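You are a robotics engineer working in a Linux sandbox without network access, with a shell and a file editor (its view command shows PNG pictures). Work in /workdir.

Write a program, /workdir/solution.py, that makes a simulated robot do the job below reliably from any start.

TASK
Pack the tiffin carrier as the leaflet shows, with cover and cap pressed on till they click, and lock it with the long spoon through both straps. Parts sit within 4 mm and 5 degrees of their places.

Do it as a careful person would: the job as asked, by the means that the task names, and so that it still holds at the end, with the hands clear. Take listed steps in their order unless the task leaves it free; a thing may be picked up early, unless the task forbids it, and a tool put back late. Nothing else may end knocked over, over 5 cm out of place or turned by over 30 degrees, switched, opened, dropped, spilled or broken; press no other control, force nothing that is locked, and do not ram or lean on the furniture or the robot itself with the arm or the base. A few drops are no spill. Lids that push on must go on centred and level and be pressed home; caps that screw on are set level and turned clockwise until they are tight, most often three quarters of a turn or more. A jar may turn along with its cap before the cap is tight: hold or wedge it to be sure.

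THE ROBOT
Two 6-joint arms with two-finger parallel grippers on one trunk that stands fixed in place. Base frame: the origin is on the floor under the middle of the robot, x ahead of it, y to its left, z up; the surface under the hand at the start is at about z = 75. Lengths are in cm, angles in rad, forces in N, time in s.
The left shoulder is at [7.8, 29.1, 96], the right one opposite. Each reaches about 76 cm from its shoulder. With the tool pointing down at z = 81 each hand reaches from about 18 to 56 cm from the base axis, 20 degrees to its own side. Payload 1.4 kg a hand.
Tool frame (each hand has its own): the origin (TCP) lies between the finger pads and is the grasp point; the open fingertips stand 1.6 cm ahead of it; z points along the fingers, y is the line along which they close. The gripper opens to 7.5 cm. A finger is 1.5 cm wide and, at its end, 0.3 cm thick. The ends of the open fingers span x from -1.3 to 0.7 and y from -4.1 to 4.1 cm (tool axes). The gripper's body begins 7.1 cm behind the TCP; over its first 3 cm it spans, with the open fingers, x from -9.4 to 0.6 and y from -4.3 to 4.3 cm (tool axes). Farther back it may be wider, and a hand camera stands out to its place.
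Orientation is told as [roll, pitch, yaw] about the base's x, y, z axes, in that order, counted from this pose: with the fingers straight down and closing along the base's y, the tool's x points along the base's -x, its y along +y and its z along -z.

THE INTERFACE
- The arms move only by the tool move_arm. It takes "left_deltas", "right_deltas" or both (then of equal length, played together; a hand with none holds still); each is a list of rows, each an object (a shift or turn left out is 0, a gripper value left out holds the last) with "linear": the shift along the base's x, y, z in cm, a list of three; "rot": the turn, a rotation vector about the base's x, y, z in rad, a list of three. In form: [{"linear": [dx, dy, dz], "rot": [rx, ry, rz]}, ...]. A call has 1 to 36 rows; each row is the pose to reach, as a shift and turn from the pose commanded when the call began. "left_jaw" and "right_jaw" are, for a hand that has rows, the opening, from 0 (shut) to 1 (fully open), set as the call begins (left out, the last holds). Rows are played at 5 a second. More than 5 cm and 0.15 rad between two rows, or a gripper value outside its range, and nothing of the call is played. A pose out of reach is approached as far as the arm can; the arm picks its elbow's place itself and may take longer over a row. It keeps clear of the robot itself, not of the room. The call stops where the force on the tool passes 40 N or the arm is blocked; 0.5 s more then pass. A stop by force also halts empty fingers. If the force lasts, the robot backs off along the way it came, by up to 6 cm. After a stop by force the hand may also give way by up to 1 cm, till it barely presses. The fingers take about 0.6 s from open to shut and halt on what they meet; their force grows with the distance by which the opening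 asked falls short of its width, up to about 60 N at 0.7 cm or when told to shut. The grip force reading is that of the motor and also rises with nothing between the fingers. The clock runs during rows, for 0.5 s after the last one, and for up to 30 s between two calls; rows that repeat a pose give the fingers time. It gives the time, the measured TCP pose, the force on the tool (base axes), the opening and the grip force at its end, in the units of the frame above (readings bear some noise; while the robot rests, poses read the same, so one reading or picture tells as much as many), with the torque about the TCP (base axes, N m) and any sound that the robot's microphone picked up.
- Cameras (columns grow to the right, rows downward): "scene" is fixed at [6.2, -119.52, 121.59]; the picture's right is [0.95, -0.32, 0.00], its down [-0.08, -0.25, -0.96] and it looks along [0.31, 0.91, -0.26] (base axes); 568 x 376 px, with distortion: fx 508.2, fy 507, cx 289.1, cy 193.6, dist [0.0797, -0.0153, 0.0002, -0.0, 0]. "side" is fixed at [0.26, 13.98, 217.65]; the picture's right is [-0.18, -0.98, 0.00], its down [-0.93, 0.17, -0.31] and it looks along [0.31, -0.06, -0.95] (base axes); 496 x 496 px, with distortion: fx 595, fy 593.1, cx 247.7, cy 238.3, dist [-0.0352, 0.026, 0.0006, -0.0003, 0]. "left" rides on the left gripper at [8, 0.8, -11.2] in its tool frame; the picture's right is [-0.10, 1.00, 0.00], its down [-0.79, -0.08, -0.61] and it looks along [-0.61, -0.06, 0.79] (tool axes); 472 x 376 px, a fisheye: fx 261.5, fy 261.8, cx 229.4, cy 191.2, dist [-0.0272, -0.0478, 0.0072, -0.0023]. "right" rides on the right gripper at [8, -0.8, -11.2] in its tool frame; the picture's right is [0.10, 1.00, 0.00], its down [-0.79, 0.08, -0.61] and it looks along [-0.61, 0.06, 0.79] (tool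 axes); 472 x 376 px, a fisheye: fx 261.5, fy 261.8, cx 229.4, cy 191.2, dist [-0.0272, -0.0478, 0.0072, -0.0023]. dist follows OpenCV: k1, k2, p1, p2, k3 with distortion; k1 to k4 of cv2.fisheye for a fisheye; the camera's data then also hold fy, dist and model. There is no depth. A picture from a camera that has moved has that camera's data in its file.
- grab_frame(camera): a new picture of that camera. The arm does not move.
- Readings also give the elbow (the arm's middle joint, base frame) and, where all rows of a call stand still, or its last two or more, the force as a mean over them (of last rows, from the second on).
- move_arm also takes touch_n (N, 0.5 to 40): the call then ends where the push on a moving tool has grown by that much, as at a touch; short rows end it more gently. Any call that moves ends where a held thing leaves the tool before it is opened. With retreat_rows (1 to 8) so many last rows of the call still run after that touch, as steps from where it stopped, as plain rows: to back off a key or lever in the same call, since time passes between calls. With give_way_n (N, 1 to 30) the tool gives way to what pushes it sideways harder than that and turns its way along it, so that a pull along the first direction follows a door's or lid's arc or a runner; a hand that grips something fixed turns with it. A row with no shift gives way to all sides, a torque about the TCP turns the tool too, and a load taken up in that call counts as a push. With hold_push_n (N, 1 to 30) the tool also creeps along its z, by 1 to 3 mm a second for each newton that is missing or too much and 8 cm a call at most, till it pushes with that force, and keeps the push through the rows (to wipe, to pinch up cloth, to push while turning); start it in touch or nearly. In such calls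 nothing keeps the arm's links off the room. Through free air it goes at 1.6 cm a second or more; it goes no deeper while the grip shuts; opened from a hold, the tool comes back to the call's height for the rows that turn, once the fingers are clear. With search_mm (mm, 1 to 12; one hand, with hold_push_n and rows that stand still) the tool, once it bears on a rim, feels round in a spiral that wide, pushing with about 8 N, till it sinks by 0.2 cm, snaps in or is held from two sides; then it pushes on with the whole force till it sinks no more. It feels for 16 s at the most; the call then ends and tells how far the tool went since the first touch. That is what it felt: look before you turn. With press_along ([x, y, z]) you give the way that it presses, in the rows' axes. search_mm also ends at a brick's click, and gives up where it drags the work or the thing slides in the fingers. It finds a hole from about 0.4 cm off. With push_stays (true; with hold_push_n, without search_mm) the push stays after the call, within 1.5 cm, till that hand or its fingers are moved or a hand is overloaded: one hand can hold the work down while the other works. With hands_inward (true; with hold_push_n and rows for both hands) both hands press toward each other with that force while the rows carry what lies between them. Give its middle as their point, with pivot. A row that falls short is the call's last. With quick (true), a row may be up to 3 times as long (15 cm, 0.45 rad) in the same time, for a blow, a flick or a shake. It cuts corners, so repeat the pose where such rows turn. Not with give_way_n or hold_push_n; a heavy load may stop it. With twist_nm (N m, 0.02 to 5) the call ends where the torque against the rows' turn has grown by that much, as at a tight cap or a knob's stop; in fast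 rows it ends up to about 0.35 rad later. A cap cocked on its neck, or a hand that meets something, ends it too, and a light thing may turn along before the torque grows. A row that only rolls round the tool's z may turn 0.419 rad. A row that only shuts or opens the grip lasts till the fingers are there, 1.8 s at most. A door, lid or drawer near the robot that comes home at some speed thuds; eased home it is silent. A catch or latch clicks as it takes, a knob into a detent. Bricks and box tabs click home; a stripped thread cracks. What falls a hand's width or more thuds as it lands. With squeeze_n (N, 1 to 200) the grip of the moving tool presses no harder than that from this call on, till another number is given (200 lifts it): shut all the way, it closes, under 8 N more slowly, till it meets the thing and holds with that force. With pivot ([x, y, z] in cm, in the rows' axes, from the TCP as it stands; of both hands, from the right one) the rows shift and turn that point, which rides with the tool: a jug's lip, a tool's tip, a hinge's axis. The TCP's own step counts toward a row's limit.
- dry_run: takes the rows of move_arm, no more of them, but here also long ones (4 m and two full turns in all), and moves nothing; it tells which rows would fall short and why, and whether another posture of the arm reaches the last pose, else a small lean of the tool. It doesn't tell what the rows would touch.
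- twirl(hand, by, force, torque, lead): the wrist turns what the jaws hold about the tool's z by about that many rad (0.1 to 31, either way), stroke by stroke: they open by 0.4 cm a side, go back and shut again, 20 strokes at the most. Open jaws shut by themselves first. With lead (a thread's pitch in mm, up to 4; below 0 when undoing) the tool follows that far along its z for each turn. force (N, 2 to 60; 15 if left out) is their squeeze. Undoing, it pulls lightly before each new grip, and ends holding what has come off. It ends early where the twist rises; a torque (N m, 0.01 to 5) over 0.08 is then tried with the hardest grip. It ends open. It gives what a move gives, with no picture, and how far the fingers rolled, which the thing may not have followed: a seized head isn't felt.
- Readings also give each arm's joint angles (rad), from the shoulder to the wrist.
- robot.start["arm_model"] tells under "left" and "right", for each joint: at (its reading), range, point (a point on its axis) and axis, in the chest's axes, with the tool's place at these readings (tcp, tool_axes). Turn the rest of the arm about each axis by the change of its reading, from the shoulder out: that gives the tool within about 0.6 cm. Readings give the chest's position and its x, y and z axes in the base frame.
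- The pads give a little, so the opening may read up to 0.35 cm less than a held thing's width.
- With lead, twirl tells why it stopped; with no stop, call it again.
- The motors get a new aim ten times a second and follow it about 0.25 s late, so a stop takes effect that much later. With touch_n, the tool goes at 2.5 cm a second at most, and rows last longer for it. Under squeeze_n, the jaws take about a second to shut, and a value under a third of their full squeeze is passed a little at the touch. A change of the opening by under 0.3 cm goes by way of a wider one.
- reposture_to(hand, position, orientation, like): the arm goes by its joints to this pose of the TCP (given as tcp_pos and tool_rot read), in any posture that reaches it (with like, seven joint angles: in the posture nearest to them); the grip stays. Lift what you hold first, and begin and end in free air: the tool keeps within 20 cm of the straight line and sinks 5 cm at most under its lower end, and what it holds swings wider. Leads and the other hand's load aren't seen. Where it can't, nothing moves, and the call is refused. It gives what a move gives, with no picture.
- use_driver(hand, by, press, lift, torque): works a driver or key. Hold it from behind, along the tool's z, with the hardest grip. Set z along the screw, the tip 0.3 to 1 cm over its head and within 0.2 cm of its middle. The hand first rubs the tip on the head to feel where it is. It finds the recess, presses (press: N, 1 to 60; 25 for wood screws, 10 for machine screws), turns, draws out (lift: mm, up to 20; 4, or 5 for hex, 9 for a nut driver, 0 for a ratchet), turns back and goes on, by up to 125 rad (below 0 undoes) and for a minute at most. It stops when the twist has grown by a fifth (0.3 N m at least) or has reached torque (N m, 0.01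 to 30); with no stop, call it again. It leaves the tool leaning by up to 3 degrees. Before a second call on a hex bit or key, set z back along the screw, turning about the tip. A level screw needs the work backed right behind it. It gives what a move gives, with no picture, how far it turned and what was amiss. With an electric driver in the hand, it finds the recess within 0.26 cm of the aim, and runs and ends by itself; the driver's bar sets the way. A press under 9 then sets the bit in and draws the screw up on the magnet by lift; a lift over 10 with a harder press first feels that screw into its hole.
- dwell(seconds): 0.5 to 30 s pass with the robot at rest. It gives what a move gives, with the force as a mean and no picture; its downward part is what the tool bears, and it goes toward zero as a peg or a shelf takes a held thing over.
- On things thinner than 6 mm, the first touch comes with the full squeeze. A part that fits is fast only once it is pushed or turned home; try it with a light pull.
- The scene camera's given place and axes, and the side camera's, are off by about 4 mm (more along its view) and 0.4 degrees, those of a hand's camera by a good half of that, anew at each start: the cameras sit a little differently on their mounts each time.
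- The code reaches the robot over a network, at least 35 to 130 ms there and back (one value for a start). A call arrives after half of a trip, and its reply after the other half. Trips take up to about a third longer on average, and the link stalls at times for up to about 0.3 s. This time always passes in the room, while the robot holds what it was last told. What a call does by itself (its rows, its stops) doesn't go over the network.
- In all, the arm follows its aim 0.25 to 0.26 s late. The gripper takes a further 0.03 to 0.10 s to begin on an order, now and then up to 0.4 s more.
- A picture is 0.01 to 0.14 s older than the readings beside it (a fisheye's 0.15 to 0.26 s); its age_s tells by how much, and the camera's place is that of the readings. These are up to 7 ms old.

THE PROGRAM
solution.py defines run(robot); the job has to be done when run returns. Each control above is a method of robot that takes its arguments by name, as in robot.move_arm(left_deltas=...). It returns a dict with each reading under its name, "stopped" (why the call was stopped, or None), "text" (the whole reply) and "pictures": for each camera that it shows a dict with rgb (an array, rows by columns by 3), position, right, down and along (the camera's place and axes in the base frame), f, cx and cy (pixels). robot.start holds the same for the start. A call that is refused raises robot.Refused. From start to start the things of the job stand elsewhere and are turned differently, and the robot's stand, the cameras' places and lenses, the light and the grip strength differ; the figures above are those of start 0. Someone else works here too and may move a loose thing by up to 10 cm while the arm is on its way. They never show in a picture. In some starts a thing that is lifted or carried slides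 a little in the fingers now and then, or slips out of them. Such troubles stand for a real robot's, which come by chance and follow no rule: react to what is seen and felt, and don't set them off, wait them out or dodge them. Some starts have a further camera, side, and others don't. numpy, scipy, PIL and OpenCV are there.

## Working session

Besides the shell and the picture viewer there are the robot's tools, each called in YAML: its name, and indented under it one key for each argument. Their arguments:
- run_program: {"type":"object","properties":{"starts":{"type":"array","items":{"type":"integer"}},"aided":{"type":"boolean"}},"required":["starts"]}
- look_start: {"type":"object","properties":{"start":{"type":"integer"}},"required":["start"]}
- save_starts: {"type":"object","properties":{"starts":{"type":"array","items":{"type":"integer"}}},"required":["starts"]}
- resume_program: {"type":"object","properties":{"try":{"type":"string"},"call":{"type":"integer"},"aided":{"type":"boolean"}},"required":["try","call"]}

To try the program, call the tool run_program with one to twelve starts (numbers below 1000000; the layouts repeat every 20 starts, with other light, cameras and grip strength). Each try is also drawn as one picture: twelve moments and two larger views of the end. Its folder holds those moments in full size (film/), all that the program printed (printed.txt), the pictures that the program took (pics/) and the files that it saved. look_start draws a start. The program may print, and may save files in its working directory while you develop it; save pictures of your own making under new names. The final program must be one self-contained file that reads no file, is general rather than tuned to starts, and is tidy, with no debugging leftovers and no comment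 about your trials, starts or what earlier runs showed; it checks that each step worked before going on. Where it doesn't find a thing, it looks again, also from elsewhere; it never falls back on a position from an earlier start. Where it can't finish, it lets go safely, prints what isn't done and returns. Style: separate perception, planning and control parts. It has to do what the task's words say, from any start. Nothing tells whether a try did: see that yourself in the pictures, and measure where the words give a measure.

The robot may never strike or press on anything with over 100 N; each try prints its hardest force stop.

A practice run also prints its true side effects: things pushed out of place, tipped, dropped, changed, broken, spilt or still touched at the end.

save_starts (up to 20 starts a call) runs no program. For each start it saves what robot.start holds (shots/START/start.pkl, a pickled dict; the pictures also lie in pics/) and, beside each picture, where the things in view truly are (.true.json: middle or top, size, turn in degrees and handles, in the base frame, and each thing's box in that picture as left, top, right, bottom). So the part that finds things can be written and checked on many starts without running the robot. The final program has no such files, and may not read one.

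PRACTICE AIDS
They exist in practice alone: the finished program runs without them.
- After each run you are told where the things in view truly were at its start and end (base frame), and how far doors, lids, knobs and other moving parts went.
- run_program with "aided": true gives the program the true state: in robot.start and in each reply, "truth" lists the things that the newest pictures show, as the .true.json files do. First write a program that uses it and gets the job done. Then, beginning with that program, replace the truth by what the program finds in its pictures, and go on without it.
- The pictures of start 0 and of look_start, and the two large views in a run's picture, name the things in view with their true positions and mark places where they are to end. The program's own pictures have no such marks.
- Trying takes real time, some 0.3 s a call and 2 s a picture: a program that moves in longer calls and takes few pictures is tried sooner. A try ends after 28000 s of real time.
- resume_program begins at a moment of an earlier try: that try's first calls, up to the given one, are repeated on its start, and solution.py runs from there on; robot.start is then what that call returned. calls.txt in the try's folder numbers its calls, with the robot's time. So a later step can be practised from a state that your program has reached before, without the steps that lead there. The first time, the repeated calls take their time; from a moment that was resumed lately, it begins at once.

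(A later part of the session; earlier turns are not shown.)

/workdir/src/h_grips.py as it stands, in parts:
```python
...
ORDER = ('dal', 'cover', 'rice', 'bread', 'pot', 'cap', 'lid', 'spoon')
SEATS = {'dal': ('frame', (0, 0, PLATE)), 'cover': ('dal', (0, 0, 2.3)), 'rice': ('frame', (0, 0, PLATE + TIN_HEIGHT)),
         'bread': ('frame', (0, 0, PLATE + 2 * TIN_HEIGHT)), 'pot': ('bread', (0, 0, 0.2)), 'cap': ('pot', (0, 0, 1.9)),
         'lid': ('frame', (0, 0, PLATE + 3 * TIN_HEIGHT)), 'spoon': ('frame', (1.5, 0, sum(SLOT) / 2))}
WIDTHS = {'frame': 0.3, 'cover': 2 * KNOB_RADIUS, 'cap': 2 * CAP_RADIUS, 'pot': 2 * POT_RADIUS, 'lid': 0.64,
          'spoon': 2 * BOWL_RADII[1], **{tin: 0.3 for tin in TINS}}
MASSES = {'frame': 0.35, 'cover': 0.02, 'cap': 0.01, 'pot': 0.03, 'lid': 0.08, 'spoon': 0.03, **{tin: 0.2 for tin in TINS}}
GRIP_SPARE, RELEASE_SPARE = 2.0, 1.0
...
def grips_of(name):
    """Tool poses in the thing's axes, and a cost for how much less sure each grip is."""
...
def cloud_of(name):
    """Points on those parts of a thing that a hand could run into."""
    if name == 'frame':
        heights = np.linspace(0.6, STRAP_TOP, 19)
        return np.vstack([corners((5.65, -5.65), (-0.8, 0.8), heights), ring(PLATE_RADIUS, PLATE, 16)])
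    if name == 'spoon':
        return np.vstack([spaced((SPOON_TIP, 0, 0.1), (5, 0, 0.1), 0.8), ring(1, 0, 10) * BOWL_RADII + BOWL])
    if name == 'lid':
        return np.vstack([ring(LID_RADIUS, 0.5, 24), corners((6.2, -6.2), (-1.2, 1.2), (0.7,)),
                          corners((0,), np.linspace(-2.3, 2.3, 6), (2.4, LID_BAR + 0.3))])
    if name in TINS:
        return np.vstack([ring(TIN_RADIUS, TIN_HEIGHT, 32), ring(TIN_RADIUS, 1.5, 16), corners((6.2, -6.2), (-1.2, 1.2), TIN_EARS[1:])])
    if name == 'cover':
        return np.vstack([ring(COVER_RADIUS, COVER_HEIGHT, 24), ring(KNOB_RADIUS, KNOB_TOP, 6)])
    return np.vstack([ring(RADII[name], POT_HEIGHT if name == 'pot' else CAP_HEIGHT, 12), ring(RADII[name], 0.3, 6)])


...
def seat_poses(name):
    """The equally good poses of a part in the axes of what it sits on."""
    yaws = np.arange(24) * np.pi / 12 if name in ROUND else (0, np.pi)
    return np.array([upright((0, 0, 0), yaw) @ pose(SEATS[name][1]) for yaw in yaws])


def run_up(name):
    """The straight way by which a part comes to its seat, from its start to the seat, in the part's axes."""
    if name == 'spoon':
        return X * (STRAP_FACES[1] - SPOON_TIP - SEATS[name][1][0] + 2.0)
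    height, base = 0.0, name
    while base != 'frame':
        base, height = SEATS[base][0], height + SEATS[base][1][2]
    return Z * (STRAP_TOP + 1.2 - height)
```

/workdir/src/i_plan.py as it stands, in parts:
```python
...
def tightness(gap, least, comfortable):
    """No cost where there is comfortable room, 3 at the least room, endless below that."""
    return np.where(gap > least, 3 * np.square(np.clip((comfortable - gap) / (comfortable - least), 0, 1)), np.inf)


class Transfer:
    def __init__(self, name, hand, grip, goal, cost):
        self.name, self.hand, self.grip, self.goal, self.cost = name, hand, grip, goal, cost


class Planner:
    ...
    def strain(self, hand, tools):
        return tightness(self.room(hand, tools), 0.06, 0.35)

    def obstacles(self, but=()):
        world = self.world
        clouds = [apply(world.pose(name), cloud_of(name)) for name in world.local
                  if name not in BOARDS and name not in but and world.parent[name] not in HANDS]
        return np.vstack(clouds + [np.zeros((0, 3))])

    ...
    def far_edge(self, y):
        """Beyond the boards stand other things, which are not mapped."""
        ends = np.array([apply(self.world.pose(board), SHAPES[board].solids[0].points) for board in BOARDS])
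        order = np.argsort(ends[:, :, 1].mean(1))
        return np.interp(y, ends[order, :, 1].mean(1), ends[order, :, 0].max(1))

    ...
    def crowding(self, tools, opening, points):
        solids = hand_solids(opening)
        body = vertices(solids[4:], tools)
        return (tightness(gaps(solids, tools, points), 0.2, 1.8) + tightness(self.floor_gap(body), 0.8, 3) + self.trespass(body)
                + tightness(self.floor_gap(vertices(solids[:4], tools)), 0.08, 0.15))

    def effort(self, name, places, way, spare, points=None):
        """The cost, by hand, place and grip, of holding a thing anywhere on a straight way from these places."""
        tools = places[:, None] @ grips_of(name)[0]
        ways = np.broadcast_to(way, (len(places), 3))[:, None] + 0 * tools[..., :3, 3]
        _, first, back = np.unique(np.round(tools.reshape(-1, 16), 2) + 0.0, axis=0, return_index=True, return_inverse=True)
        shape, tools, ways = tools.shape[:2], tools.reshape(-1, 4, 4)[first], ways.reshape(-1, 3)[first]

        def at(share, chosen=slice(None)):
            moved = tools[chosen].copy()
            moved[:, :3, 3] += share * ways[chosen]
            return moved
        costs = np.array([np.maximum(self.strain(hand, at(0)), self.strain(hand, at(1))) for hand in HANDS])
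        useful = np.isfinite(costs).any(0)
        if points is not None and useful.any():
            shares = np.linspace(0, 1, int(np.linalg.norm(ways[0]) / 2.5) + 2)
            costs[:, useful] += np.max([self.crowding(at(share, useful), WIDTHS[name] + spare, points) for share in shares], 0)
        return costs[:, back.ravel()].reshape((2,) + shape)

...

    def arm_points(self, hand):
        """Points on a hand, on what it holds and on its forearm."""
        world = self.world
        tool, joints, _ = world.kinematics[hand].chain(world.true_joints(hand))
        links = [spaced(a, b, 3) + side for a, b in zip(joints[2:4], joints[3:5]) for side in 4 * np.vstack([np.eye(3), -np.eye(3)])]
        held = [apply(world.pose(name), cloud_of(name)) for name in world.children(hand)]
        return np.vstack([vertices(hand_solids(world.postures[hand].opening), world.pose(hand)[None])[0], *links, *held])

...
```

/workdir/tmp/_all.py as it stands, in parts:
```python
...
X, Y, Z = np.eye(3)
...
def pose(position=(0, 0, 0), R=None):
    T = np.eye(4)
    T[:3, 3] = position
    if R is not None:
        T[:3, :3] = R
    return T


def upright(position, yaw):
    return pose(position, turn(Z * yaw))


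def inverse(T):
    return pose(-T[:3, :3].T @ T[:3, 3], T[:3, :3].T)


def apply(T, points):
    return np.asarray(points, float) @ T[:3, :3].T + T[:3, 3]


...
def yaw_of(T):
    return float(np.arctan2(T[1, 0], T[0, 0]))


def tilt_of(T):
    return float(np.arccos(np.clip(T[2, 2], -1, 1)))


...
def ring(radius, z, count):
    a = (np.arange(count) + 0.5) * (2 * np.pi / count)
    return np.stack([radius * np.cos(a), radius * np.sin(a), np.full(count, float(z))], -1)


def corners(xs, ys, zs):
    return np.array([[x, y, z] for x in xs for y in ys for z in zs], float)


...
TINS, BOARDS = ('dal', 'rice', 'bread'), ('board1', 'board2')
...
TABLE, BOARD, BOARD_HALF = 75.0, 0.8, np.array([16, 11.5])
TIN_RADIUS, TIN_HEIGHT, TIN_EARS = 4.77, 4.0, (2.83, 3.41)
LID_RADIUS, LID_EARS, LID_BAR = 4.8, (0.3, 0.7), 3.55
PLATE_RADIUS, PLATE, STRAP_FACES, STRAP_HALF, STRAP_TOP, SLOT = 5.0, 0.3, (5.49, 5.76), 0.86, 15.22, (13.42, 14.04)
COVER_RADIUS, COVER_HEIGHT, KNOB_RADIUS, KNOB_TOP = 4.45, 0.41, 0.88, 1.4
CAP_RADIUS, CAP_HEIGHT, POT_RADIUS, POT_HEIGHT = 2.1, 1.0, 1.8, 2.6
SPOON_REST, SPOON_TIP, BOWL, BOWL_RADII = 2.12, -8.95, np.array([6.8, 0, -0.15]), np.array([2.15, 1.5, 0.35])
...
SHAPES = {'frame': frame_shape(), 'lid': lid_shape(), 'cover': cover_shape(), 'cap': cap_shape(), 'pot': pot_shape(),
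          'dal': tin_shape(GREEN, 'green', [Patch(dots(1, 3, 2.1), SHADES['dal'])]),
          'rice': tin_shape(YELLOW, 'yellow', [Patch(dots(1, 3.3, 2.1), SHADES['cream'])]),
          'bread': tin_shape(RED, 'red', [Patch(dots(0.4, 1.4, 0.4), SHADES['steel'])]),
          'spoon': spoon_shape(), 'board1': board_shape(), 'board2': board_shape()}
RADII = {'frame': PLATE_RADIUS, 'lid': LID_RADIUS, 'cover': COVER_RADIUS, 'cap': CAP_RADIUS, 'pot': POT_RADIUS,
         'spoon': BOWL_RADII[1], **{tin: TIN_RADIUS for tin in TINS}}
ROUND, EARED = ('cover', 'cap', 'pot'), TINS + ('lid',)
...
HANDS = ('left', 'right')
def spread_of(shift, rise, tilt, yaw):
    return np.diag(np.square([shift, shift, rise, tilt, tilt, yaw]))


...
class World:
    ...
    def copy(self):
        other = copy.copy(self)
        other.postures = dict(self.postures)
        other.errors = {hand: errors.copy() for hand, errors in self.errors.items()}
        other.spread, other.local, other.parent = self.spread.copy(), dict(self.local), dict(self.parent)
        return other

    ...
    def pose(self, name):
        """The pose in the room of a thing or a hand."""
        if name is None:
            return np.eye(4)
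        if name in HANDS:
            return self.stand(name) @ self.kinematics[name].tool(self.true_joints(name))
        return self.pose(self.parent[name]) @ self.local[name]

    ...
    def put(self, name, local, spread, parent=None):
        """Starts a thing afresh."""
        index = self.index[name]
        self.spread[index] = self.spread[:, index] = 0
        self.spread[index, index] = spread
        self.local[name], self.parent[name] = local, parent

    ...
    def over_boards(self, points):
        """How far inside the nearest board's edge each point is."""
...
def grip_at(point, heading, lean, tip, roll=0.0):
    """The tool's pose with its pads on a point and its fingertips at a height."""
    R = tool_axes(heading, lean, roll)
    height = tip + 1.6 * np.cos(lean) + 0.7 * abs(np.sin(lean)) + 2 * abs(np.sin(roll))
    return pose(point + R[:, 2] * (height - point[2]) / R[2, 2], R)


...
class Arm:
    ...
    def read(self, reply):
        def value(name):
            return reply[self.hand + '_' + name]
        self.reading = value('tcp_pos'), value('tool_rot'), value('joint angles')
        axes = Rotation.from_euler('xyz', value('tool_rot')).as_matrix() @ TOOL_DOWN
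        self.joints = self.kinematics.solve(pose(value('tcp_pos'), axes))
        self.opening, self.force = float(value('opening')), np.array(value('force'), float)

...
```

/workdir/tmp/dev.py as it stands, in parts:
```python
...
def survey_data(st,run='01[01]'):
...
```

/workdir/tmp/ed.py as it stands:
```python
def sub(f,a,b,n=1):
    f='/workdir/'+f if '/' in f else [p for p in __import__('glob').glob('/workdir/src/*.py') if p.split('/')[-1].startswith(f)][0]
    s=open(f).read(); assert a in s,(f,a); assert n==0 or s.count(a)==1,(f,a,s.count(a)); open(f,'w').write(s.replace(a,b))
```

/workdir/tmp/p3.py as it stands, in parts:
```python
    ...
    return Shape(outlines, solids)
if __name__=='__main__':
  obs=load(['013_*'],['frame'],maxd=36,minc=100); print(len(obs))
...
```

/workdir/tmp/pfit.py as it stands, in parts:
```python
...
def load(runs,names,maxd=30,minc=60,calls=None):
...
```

View /workdir/tmp/a.jpg

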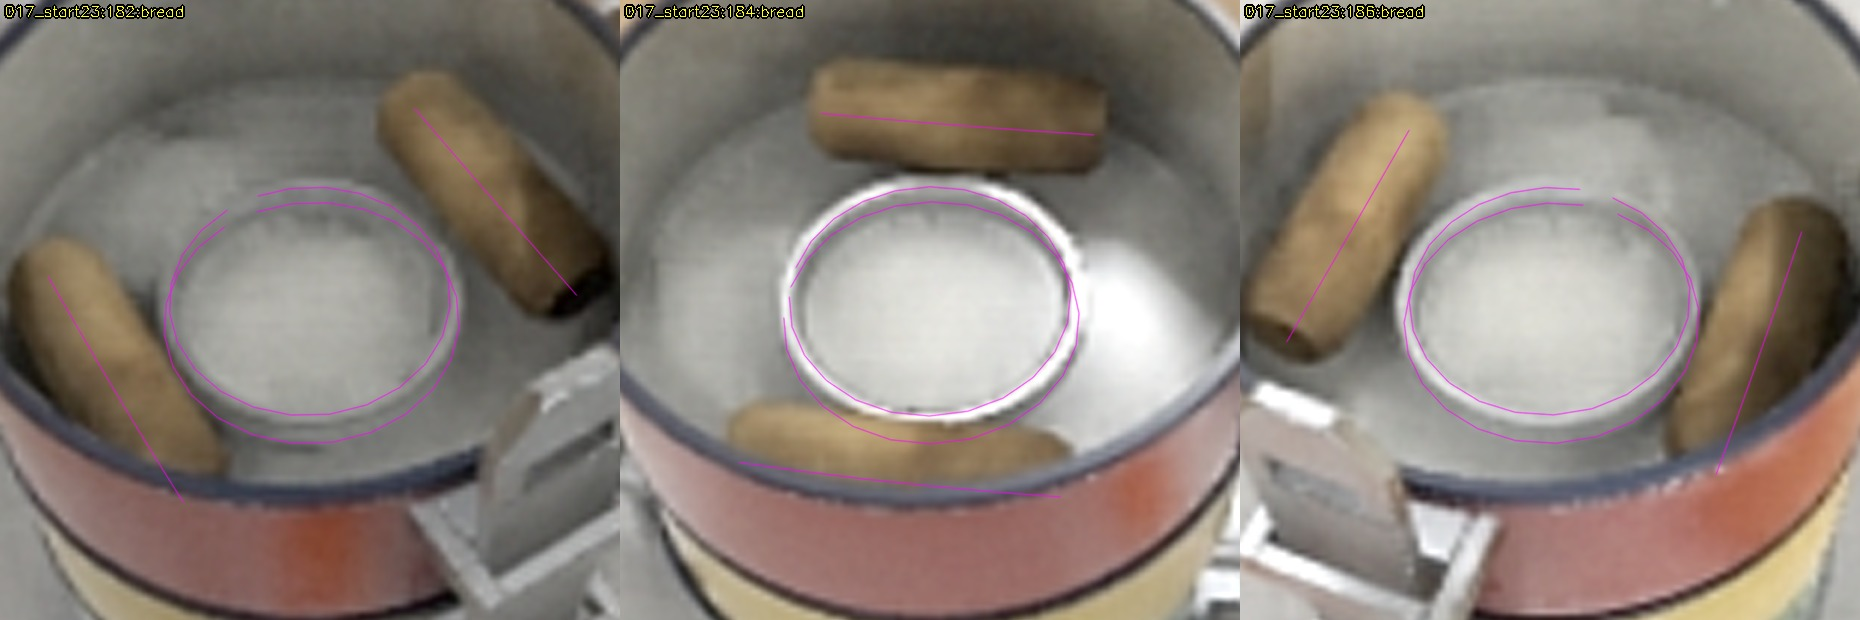

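```bash
cd /workdir/tmp && python3 - <<'EOF'
from ed import sub
sub('h','''SEATS = {'dal': ('frame', (0, 0, PLATE)), 'cover': ('dal', (0, 0, 2.3)), 'rice': ('frame', (0, 0, PLATE + TIN_HEIGHT)),
         'bread': ('frame', (0, 0, PLATE + 2 * TIN_HEIGHT)), 'pot': ('bread', (0, 0, 0.2)), 'cap': ('pot', (0, 0, 1.9)),
         'lid': ('frame', (0, 0, PLATE + 3 * TIN_HEIGHT)), 'spoon': ('frame', (1.5, 0, sum(SLOT) / 2))}
''','''PRESSED = ('cover', 'cap')
SEATS = {'cover': ('dal', (0, 0, 2.3)), 'pot': ('bread', (0, 0, 0.4)), 'cap': ('pot', (0, 0, 1.9)), 'spoon': ('frame', (1.5, 0, sum(SLOT) / 2)),
         **{name: ('frame', (0, 0, 0.4 + level * TIN_HEIGHT)) for level, name in enumerate(EARED)}}
''')
sub('h','''MASSES = {'frame': 0.35, 'cover': 0.02, 'cap': 0.01, 'pot': 0.03, 'lid': 0.08, 'spoon': 0.03, **{tin: 0.2 for tin in TINS}}''','''MASSES = {'frame': 0.35, 'dal': 0.21, 'cover': 0.02, 'rice': 0.19, 'bread': 0.1, 'pot': 0.03, 'cap': 0.01, 'lid': 0.08, 'spoon': 0.03}''')
sub('h','''        return np.vstack([ring(TIN_RADIUS, TIN_HEIGHT, 32), ring(TIN_RADIUS, 1.5, 16), corners((6.2, -6.2), (-1.2, 1.2), TIN_EARS[1:])])
''','''        rolls = corners((-2, -1, 0, 1, 2), (-3.1, -2.4, 2.4, 3.1), (1.7,) if name == 'bread' else ()).reshape(-1, 3)
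        return np.vstack([ring(TIN_RADIUS, TIN_HEIGHT, 32), ring(TIN_RADIUS, 1.5, 16), corners((6.2, -6.2), (-1.2, 1.2), TIN_EARS[1:]), rolls])
''')
s=open('/workdir/src/h_grips.py').read()
s=s[:s.index('def run_up')]+'''def seat_height(name):
    """How high over the frame's underside a part belongs."""
    return 0.0 if name == 'frame' else seat_height(SEATS[name][0]) + SEATS[name][1][2]


def gates_of(name):
    """The narrow places on a part's way in: how far before the seat each comes, and the points of the part that meet it."""
    if name == 'spoon':
        return [(x - SPOON_TIP - SEATS[name][1][0], SPOON_TIP * X[None]) for x in (STRAP_FACES[1], -STRAP_FACES[0])]
    if name in EARED:
        ear = (LID_EARS if name == 'lid' else TIN_EARS)[0]
        return [(STRAP_TOP - ear - seat_height(name), corners((5.6, -5.6), (0,), (ear,)))]
    return [({'cover': TIN_HEIGHT, 'pot': RING_TOP, 'cap': POT_HEIGHT}[name] - SEATS[name][1][2], ring(RADII[name], 0, 8))]


def run_up(name):
    """The straight way by which a part comes to its seat, from the seat back to its start, in the part's axes."""
    return X * (gates_of(name)[0][0] + 2.0) if name == 'spoon' else Z * (STRAP_TOP + 1.2 - seat_height(name))
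'''
open('/workdir/src/h_grips.py','w').write(s)
sub('c',"CAP_RADIUS, CAP_HEIGHT, POT_RADIUS, POT_HEIGHT = 2.1, 1.0, 1.8, 2.6","CAP_RADIUS, CAP_HEIGHT, POT_RADIUS, POT_HEIGHT, RING_TOP = 2.1, 1.0, 1.8, 2.6, 0.95")

# planner
s=open('/workdir/src/i_plan.py').read()
a=s.index('    def effort(self'); b=s.index('    def arm_points')
s=s[:a]+'''    def grips(self, name):
        """The grips to choose from, with their costs by hand; a held thing has only the one."""
        holder = self.world.parent[name]
        if holder in HANDS:
            return inverse(self.world.local[name])[None], np.array([[0 if hand == holder else np.inf] for hand in HANDS])
        grips, costs = grips_of(name)
        return grips, np.array([costs, costs])

    def effort(self, name, places, way, spare, points=None):
        """The cost, by hand, place and grip, of holding a thing anywhere on a straight way (in its axes) from these places."""
        tools = places[:, None] @ self.grips(name)[0]
        ways = (places[:, :3, :3] @ way)[:, None] + 0 * tools[..., :3, 3]
        _, first, back = np.unique(np.round(tools.reshape(-1, 16), 2) + 0.0, axis=0, return_index=True, return_inverse=True)
        shape, tools, ways = tools.shape[:2], tools.reshape(-1, 4, 4)[first], ways.reshape(-1, 3)[first]

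        def at(share, chosen=slice(None)):
            moved = tools[chosen].copy()
            moved[:, :3, 3] += share * ways[chosen]
            return moved
        costs = np.array([np.maximum(self.strain(hand, at(0)), self.strain(hand, at(1))) for hand in HANDS])
        useful = np.isfinite(costs).any(0)
        if points is not None and useful.any():
            shares = np.linspace(0, 1, int(np.linalg.norm(way) / 2.5) + 2)
            costs[:, useful] += np.max([self.crowding(at(share, useful), WIDTHS[name] + spare, points) for share in shares], 0)
        return costs[:, back.ravel()].reshape((2,) + shape)

    def picking(self, name, points):
        """The cost, by hand and grip, of taking a thing up from where it is."""
        costs = self.grips(name)[1]
        if self.world.parent[name] in HANDS:
            return costs
        return costs + self.effort(name, self.world.pose(name)[None], Z * self.HOVER, GRIP_SPARE, points)[:, 0]

    def seating(self, name, points):
        seats = self.world.pose(SEATS[name][0]) @ seat_poses(name)
        return seats, self.effort(name, seats, run_up(name), RELEASE_SPARE, points)

    def _best(self, name, costs, goals, final=False):
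        hand, goal, grip = np.unravel_index(np.argmin(costs), costs.shape)
        cost = float(costs[hand, goal, grip])
        return Transfer(name, HANDS[hand], self.grips(name)[0][grip], goals[goal], cost, final) if np.isfinite(cost) else None

    def to_seat(self, name):
        """The best way to take a part straight to its seat, or None."""
        points = self.obstacles(but=[name])
        seats, costs = self.seating(name, points)
        return self._best(name, costs + self.picking(name, points)[:, None], seats, final=True)

    def to_any(self, name, goals, extra):
        """The best way to put a thing down at one of some goals, each with a cost of its own, or None."""
        if not len(goals):
            return None
        points = self.obstacles(but=[name])
        costs = self.picking(name, points)[:, None] + extra[:, None]
        rough = (costs + self.effort(name, goals, Z * self.HOVER, RELEASE_SPARE)).min((0, 2))
        chosen = np.argsort(rough)[:16]
        return self._best(name, costs[:, chosen] + self.effort(name, goals[chosen], Z * self.HOVER, RELEASE_SPARE, points), goals[chosen])

    def to_spot(self, name, onward=None, shunned=None):
        """The best way to put a thing down on a free spot from which it is easy to go on; onward is that cost by hand and grip."""
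        places = self.spots(name, 3.0)
        others = self.obstacles(but=[name])
        if shunned is not None:
            others = np.vstack([others, ring(PLATE_RADIUS + 2, 0, 16) + shunned, shunned])
        crowded = tightness(free_room(name, places, others), 1.5, 5.0)
        places, crowded = places[np.isfinite(crowded)], crowded[np.isfinite(crowded)]
        yaws = np.arange(0, 2 * np.pi, np.pi / 2 if name in ROUND else np.pi / 6)
        goals = np.array([upright(place, yaw) for place in places for yaw in yaws]).reshape(-1, 4, 4)
        tools = goals[:, None] @ grips_of(name)[0]
        again = np.array([self.strain(hand, tools) for hand in HANDS]) + grips_of(name)[1] + (0 if onward is None else onward[:, None])
        way = np.linalg.norm(goals[:, :3, 3] - self.world.pose(name)[:3, 3], axis=1)
        return self.to_any(name, goals, again.min((0, 2)) + np.repeat(crowded, len(yaws)) + 0.02 * way)

    def toward_seat(self, name):
        """The next transfer for a part: to its seat, or else to a spot from which that is easier."""
        direct = self.to_seat(name)
        if self.world.parent[name] in HANDS or name == 'spoon' or (direct and direct.cost < 4):
            return direct
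        relay = self.to_spot(name, self.seating(name, self.obstacles(but=[name]))[1].min(1))
        if relay and (direct is None or relay.cost + 2 < direct.cost):
            return relay
        return direct or self.clear_around(name)

    def clear_around(self, name):
        """Takes the nearest loose part away from a thing that can't be gripped."""
        place = self.world.pose(name)[:3, 3]
        near = sorted((np.linalg.norm(self.world.pose(other)[:3, 3] - place), other) for other in self.loose() if other not in (name, 'spoon'))
        return next(filter(None, (self.to_spot(other, shunned=place) for distance, other in near if distance < 16)), None)

    def loose(self):
        return [name for name in ORDER if self.world.parent[name] is None]

    def spots(self, name, step):
        """Places where a thing would stand level, on the table or on a board."""
        world = self.world
        boards = np.vstack([apply(world.pose(board), SHAPES[board].solids[0].points) for board in BOARDS])
        low, high = boards.min(0), boards.max(0)
        places = corners(np.arange(low[0] + 2.5, high[0], step), np.arange(low[1] + 4, high[1] - 4, step), (TABLE,))
        inside, radius = world.over_boards(places), RADII[name] + 0.8
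        places[:, 2] += BOARD * (inside > 0)
        return places[(np.abs(inside) > radius) & (places[:, 0] < self.far_edge(places[:, 1]) - radius - 1)]

    def station_costs(self, stations):
        """For poses of the frame: how hard it is to bring every part there."""
        total, middle = np.zeros(len(stations)), upright((36, 0, TABLE), np.pi / 2)
        for name in self.loose():
            grips, grip_costs = grips_of(name)
            seats = pose(Z * (seat_height(name) - SEATS[name][1][2])) @ seat_poses(name)[::3 if name in ROUND else 1]
            tools = (middle @ seats)[:, None] @ grips
            fitting = self.crowding(tools.reshape(-1, 4, 4), WIDTHS[name] + RELEASE_SPARE, apply(middle, cloud_of('frame'))).reshape(tools.shape[:2])
            picking = np.minimum(self.picking(name, self.obstacles(but=[name, 'frame'])), grip_costs + (25 if name == 'spoon' else 5))
            easiest = np.full(len(stations), 40.0)
            for hand, costs in zip(HANDS, picking[:, None] + fitting):
                best = np.argsort(costs.ravel())[:150]
                seat, grip = np.unravel_index(best, costs.shape)
                ends = [stations[:, None] @ (seats[seat] @ pose(share * run_up(name)) @ grips[grip]) for share in (0, 1)]
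                easiest = np.minimum(easiest, (costs.ravel()[best] + np.maximum(*(self.strain(hand, end) for end in ends))).min(1))
            total += easiest
        return total

    def toward_station(self):
        """The next transfer that gets the frame to a good place to work at; None once it stands at one."""
        world, places = self.world, self.spots('frame', 2.0)
        rooms = {name: free_room('frame', places, apply(world.pose(name), cloud_of(name))) for name in self.loose()}
        crowded = sum(np.minimum(tightness(room, 2.0, 4.5), np.inf if name == 'spoon' else 3.0) for name, room in rooms.items())
        places, rooms, crowded = places[crowded < 7], {name: room[crowded < 7] for name, room in rooms.items()}, crowded[crowded < 7]
        yaws = np.arange(8) * np.pi / 8
        stations = np.array([upright(place, yaw) for place in places for yaw in yaws] + [world.pose('frame')])
        *costs, staying = self.station_costs(stations)
        way = np.linalg.norm(stations[:-1, :3, 3] - stations[-1, :3, 3], axis=1)
        costs = costs + np.repeat(crowded + 1.5 * (places[:, 2] > TABLE), len(yaws)) + 0.05 * way
        move = self.to_any('frame', np.concatenate([stations[:-1], stations[:-1] @ upright((0, 0, 0), np.pi)]), np.tile(costs, 2))
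        if world.parent['frame'] is None and tilt_of(stations[-1]) < 0.03 and (move is None or staying < move.cost + 2):
            return None
        spot = move and np.argmin(np.linalg.norm(places - move.goal[:3, 3], axis=1))
        for name, room in rooms.items():
            if move and room[spot] < 2.0 and world.parent['frame'] is None:
                return self.to_spot(name, shunned=places[spot])
        return move

'''+s[b:]
s=s.replace('''    def __init__(self, name, hand, grip, goal, cost):
        self.name, self.hand, self.grip, self.goal, self.cost = name, hand, grip, goal, cost
''','''    """A thing, the hand and grip to take it with, and the pose to bring it to; final if that is its seat."""

    def __init__(self, name, hand, grip, goal, cost, final):
        self.name, self.hand, self.grip, self.goal, self.cost, self.final = name, hand, grip, goal, cost, final
''')
s=s.replace('''class Transfer:''','''def free_room(name, places, points):
    """How far the nearest of some points would be from a thing at each place."""
    return np.linalg.norm(places[:, None, :2] - points[:, :2], axis=-1).min(1, initial=50) - RADII[name]


class Transfer:''')
open('/workdir/src/i_plan.py','w').write(s)
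EOF
cat > q2.py <<'EOF'
from dev import *
from multiprocessing import Pool
def one(st):
    W,views=survey_data(st); E,L=pickle.load(open('cal.pkl','rb'))[st]; W.errors=E
    for n,T in L.items(): W.put(n,T,spread_of(.05,.05,.003,.01))
    P=Planner(W); out='%2d '%(st%20); t0=time.time()
    def do(t):
        if t.final: b=SEATS[t.name][0]; W.put(t.name,inverse(W.pose(b))@t.goal,spread_of(.05,.05,.003,.01),b)
        else: W.put(t.name,t.goal,spread_of(.05,.05,.003,.01))
        return ' %s%s:%.1f'%(t.name,t.hand[0].upper(),t.cost)+('' if t.final else '->(%.0f,%.0f,%.0f,%.0f)'%(*t.goal[:3,3],np.degrees(yaw_of(t.goal))))
    for _ in range(4):
        t=P.toward_station()
        if t is None: break
        out+=do(t)
        if t.name=='frame': break
    out+=' |'
    for n in ORDER:
        for _ in range(3):
            t=P.toward_seat(n)
            if t is None: out+=' %s NONE'%n; b=SEATS[n][0]; W.put(n,seat_poses(n)[0],spread_of(.05,.05,.003,.01),b); break
            out+=do(t)
            if t.final: break
    return out+' %.0fs'%(time.time()-t0)
if __name__=='__main__':
    with Pool(2) as p:
        for r in p.imap(one,[20+int(a) for a in sys.argv[1:]] or range(20,40)): print(r,flush=True)
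EOF
export OMP_NUM_THREADS=1 OPENBLAS_NUM_THREADS=1; time python3 q2.py
```

```text
 0  frameL:4.4->(45,-2,75,-90) | dalL:1.2 coverR:0.5 riceR:0.6 breadL:0.1 potL:1.5 capL:1.4 lidR:0.2 spoonR:0.2 3s
 1  frameR:3.2->(37,-4,75,-90) | dalL:1.1 coverL:0.3 riceR:0.5 breadL:0.0 potL:1.0 capL:1.1 lidR:0.0 spoonR:0.9 3s
 2  coverR:2.9->(47,-19,76,-90) frameR:7.2->(35,5,75,-68) | dalL:1.1 coverR:0.3 riceR:0.6 breadL:0.0 potL:3.4 capL:1.1 lidR:0.1 spoonR:1.0 6s
 3  | dalL:1.2 coverL:0.3 riceL:0.5 breadL:0.0 potL:0.9 capL:1.6 lidR:0.3 spoonR:0.5 3s
 4  frameL:8.3->(34,-5,75,0) | dalL:1.3 coverL:0.3 riceR:0.5 breadL:0.0 potL:11.2 capL:1.2 lidR:0.0 spoonR:0.5 3s
 5  riceR:0.4->(44,-20,76,0) frameL:7.8->(39,-1,75,180) | dalR:1.1 coverL:0.3 riceR:0.5 breadL:0.0 potL:0.9 capL:3.5 lidR:0.1 spoonR:1.3 6s
 6  | dalL:1.1 coverR:0.5 riceL:0.7 breadL:0.1 potL:2.4 capR:2.4 lidR:0.2 spoonR:1.2 3s
 7  frameR:7.6->(46,-12,75,-113) | dalR:1.1 coverR:0.3 riceR:0.5 breadL:1.6 potL:3.7 capR:1.8 lidR:0.0 spoonR:1.8 3s
 8  frameR:6.9->(36,-10,75,-113) | dalL:1.1 coverL:0.5 riceR:0.5 breadL:0.1 potL:1.4 capL:1.5 lidR:0.0 spoonR:2.6 3s
 9  frameR:31.6->(42,-12,75,-113) | dalL:1.1 coverL:0.9 riceR:0.5 breadL:0.6 potL:2.0 capR:1.1 lidR:1.0 spoon NONE 3s
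10  frameR:12.3->(42,-15,75,-135) | dalR:1.1 coverR:1.5 riceR:0.5 breadR:1.9 potL:3.7 capL:2.5 lidR:0.0 spoonR:4.4 3s
11  frameR:3.7->(40,-0,75,-90) | dalL:1.1 coverL:0.3 riceR:0.5 breadL:0.1 potL:1.1 capL:1.8 lidR:0.0 spoonR:0.2 3s
12  dalL:1.8->(50,26,76,0) frameL:9.9->(39,0,75,180) | dalL:1.1 coverL:0.3 riceR:0.5 breadL:0.0 potL:0.9 capL:6.3 lidR:0.1 spoonR:1.3 7s
13  frameL:3.0->(36,-4,75,180) | dalR:1.1 coverL:0.3 riceR:0.5 breadL:0.0 potL:0.9 capL:1.1 lidR:0.0 spoonR:1.0 3s
14  capR:0.7->(40,-34,76,0) frameR:5.0->(33,-7,75,-68) | dalL:1.1 coverR:0.5 riceR:0.5 breadL:0.0 potL:1.5 capR:1.0 lidR:0.0 spoonR:2.0 7s
15  frameR:7.8->(45,-6,75,-23) | dalL:1.1 coverR:0.9 riceR:0.6 breadL:0.3 potL:3.9 capL:1.8 lidR:0.0 spoonR:1.9 3s
16  | dalR:1.1 coverL:0.8 riceR:0.5 breadL:0.4 potL:1.6 capL:1.3 lidR:0.0 spoonR:1.6 3s
17  | dalL:1.1 coverL:0.9 riceL:0.7 breadL:0.3 potL:1.9 capL:2.2 lidR:1.0 spoonR:1.1 3s
18  coverL:0.6->(46,8,76,180) frameR:4.2->(31,-4,75,-90) | dalL:1.1 coverL:0.3 riceR:0.5 breadL:0.0 potR:1.3 capL:1.1 lidR:0.0 spoonR:1.7 6s
19  | dalL:2.4 coverL:1.7 riceL:0.6 breadL:0.1 potL:1.4 capL:1.4 lidR:0.9 spoonR:0.3 3s
real	0m41.568s
user	1m16.656s
sys	0m2.650s
```

```bash
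cd /workdir/tmp && cat > q3.py <<'EOF'
from dev import *
C=pickle.load(open('cal.pkl','rb'))
for st in range(20,40):
    W,views=survey_data(st); E,L=C[st]; W.errors=E
    for n,T in L.items(): W.put(n,T,spread_of(.05,.05,.003,.01))
    P=Planner(W); T=W.pose('spoon'); c=P.picking('spoon',P.obstacles(but=['spoon','frame']))
    print(st-20,'bowl',apply(T,BOWL)[:2],'tip',apply(T,SPOON_TIP*X)[:2],'cost',c.min(1),'pot',W.pose('pot')[:3,3],P.picking('pot',P.obstacles(but=['pot','frame'])).min(1))
    if st==29:
        for lean in (0,.3,.45,.6):
            for roll in (0,.15,.3,.45,.6,-.3,-.45):
                for off in (0,.3,-.3):
                    g=T@grip_at(BOWL,np.pi+off,lean,-1,roll)
                    r=P.room('right',g[None])[0]
                    if r>0: print('    ',lean,roll,off,'%.2f'%r)
EOF
export OMP_NUM_THREADS=1 OPENBLAS_NUM_THREADS=1; python3 q3.py
```

```text
0 bowl [ 48.06 -28.3 ] tip [ 48.08 -12.55] cost [inf  0.] pot [45.62 44.75 75.79] [0.01  inf]
1 bowl [ 53.24 -37.85] tip [ 52.54 -22.12] cost [ inf 0.46] pot [51.14 27.93 75.75] [0.01  inf]
2 bowl [ 55.47 -28.15] tip [ 54.15 -12.46] cost [ inf 0.59] pot [57.54 52.35 75.  ] [1.96  inf]
3 bowl [ 46.97 -28.12] tip [ 45.33 -12.45] cost [ inf 0.07] pot [24.7  28.89 75.79] [0.01 1.21]
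4 bowl [ 48.59 -39.58] tip [ 50.16 -23.91] cost [ inf 0.07] pot [52.68 36.42 75.65] [8.81  inf]
5 bowl [ 56.57 -31.57] tip [ 54.16 -16.01] cost [ inf 0.99] pot [49.33 42.67 75.39] [0.04  inf]
6 bowl [ 44.59 -34.78] tip [ 45.64 -19.06] cost [inf  0.] pot [24.7  44.97 75.01] [0.01  inf]
7 bowl [ 49.44 -48.06] tip [ 50.18 -32.33] cost [inf 0.9] pot [51.04 34.48 74.99] [0.68  inf]
8 bowl [ 53.05 -48.33] tip [ 53.03 -32.58] cost [inf 1.8] pot [49.41 13.5  75.77] [0.02 2.07]
9 bowl [ 62.45 -46.31] tip [ 62.48 -30.56] cost [inf inf] pot [57.62 31.3  74.99] [0.25  inf]
     0 -0.3 0 0.28
     0 -0.3 -0.3 0.19
     0 -0.45 0 0.32
     0 -0.45 -0.3 0.43
     0.3 -0.3 0 0.09
     0.3 -0.3 -0.3 0.22
     0.3 -0.45 0 0.34
     0.3 -0.45 -0.3 0.45
     0.45 -0.3 -0.3 0.21
     0.45 -0.45 0 0.30
     0.45 -0.45 -0.3 0.45
     0.6 -0.3 -0.3 0.19
     0.6 -0.45 0 0.20
     0.6 -0.45 -0.3 0.44
10 bowl [ 57.82 -49.83] tip [ 58.35 -34.09] cost [ inf 2.87] pot [62.72 29.75 74.98] [1.66  inf]
11 bowl [ 44.68 -28.62] tip [ 45.3  -12.88] cost [inf  0.] pot [31.34 24.23 75.77] [0.01 0.75]
12 bowl [ 58.03 -32.28] tip [ 57.87 -16.53] cost [ inf 1.08] pot [49.1  37.85 75.79] [0.01  inf]
13 bowl [ 50.28 -38.75] tip [ 50.05 -23.  ] cost [inf 0.6] pot [43.85 37.62 75.69] [0.01  inf]
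14 bowl [ 49.95 -48.07] tip [ 50.12 -32.32] cost [ inf 0.97] pot [42.41 27.93 75.78] [0.01  inf]
15 bowl [ 54.77 -42.25] tip [ 54.51 -26.5 ] cost [ inf 1.41] pot [52.92 31.64 75.78] [0.01  inf]
16 bowl [ 58.07 -38.35] tip [ 58.08 -22.6 ] cost [ inf 1.16] pot [44.48 40.57 74.97] [0.01  inf]
17 bowl [ 56.29 -27.95] tip [ 56.88 -12.22] cost [inf 0.9] pot [50.55 30.01 75.75] [0.01  inf]
18 bowl [ 48.14 -44.73] tip [ 49.5  -29.04] cost [inf 0.9] pot [42.55 -2.68 74.96] [0.04 0.01]
19 bowl [ 45.62 -28.01] tip [ 46.02 -12.26] cost [inf  0.] pot [30.32 11.79 74.97] [0.01 0.04]
```

look_start:
  start: 9

```text
time_s: 0.0
left_tcp_pos: [28.75, 42.85, 98.1]
left_tool_rot: [0.014, 0.0, 0.005]
left_force: [-0.4, 1.1, -0.7]
left_ft_torque: [0.03, -0.05, -0.02]
left_opening: 7.51
left_grasp_force: 0.0
left_joint angles: [-0.435, 0.101, 0.0, 1.716, 1.319, 1.585, -0.429]
left_elbow: [10.29, 32.0, 122.3]
right_tcp_pos: [23.46, -49.51, 103.11]
right_tool_rot: [-0.016, -0.002, -0.005]
right_force: [0.3, 0.0, 0.5]
right_ft_torque: [0.0, -0.02, 0.02]
right_opening: 7.51
right_grasp_force: 0.0
right_joint angles: [-0.723, 0.087, 0.0, 1.531, 1.513, 1.581, -0.717]
right_elbow: [9.21, -32.8, 122.29]
chest position: [-0.01, 0.01, 96.0]
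chest axes: [[1.0, -0.0002, 0.0], [0.0002, 1.0, 0.0], [0.0, 0.0, 1.0]]
pictures: runs/018_start9/pics/000_scene.png, runs/018_start9/pics/000_right.png, runs/018_start9/pics/000_left.png, runs/018_start9/pics/000_side.png
```

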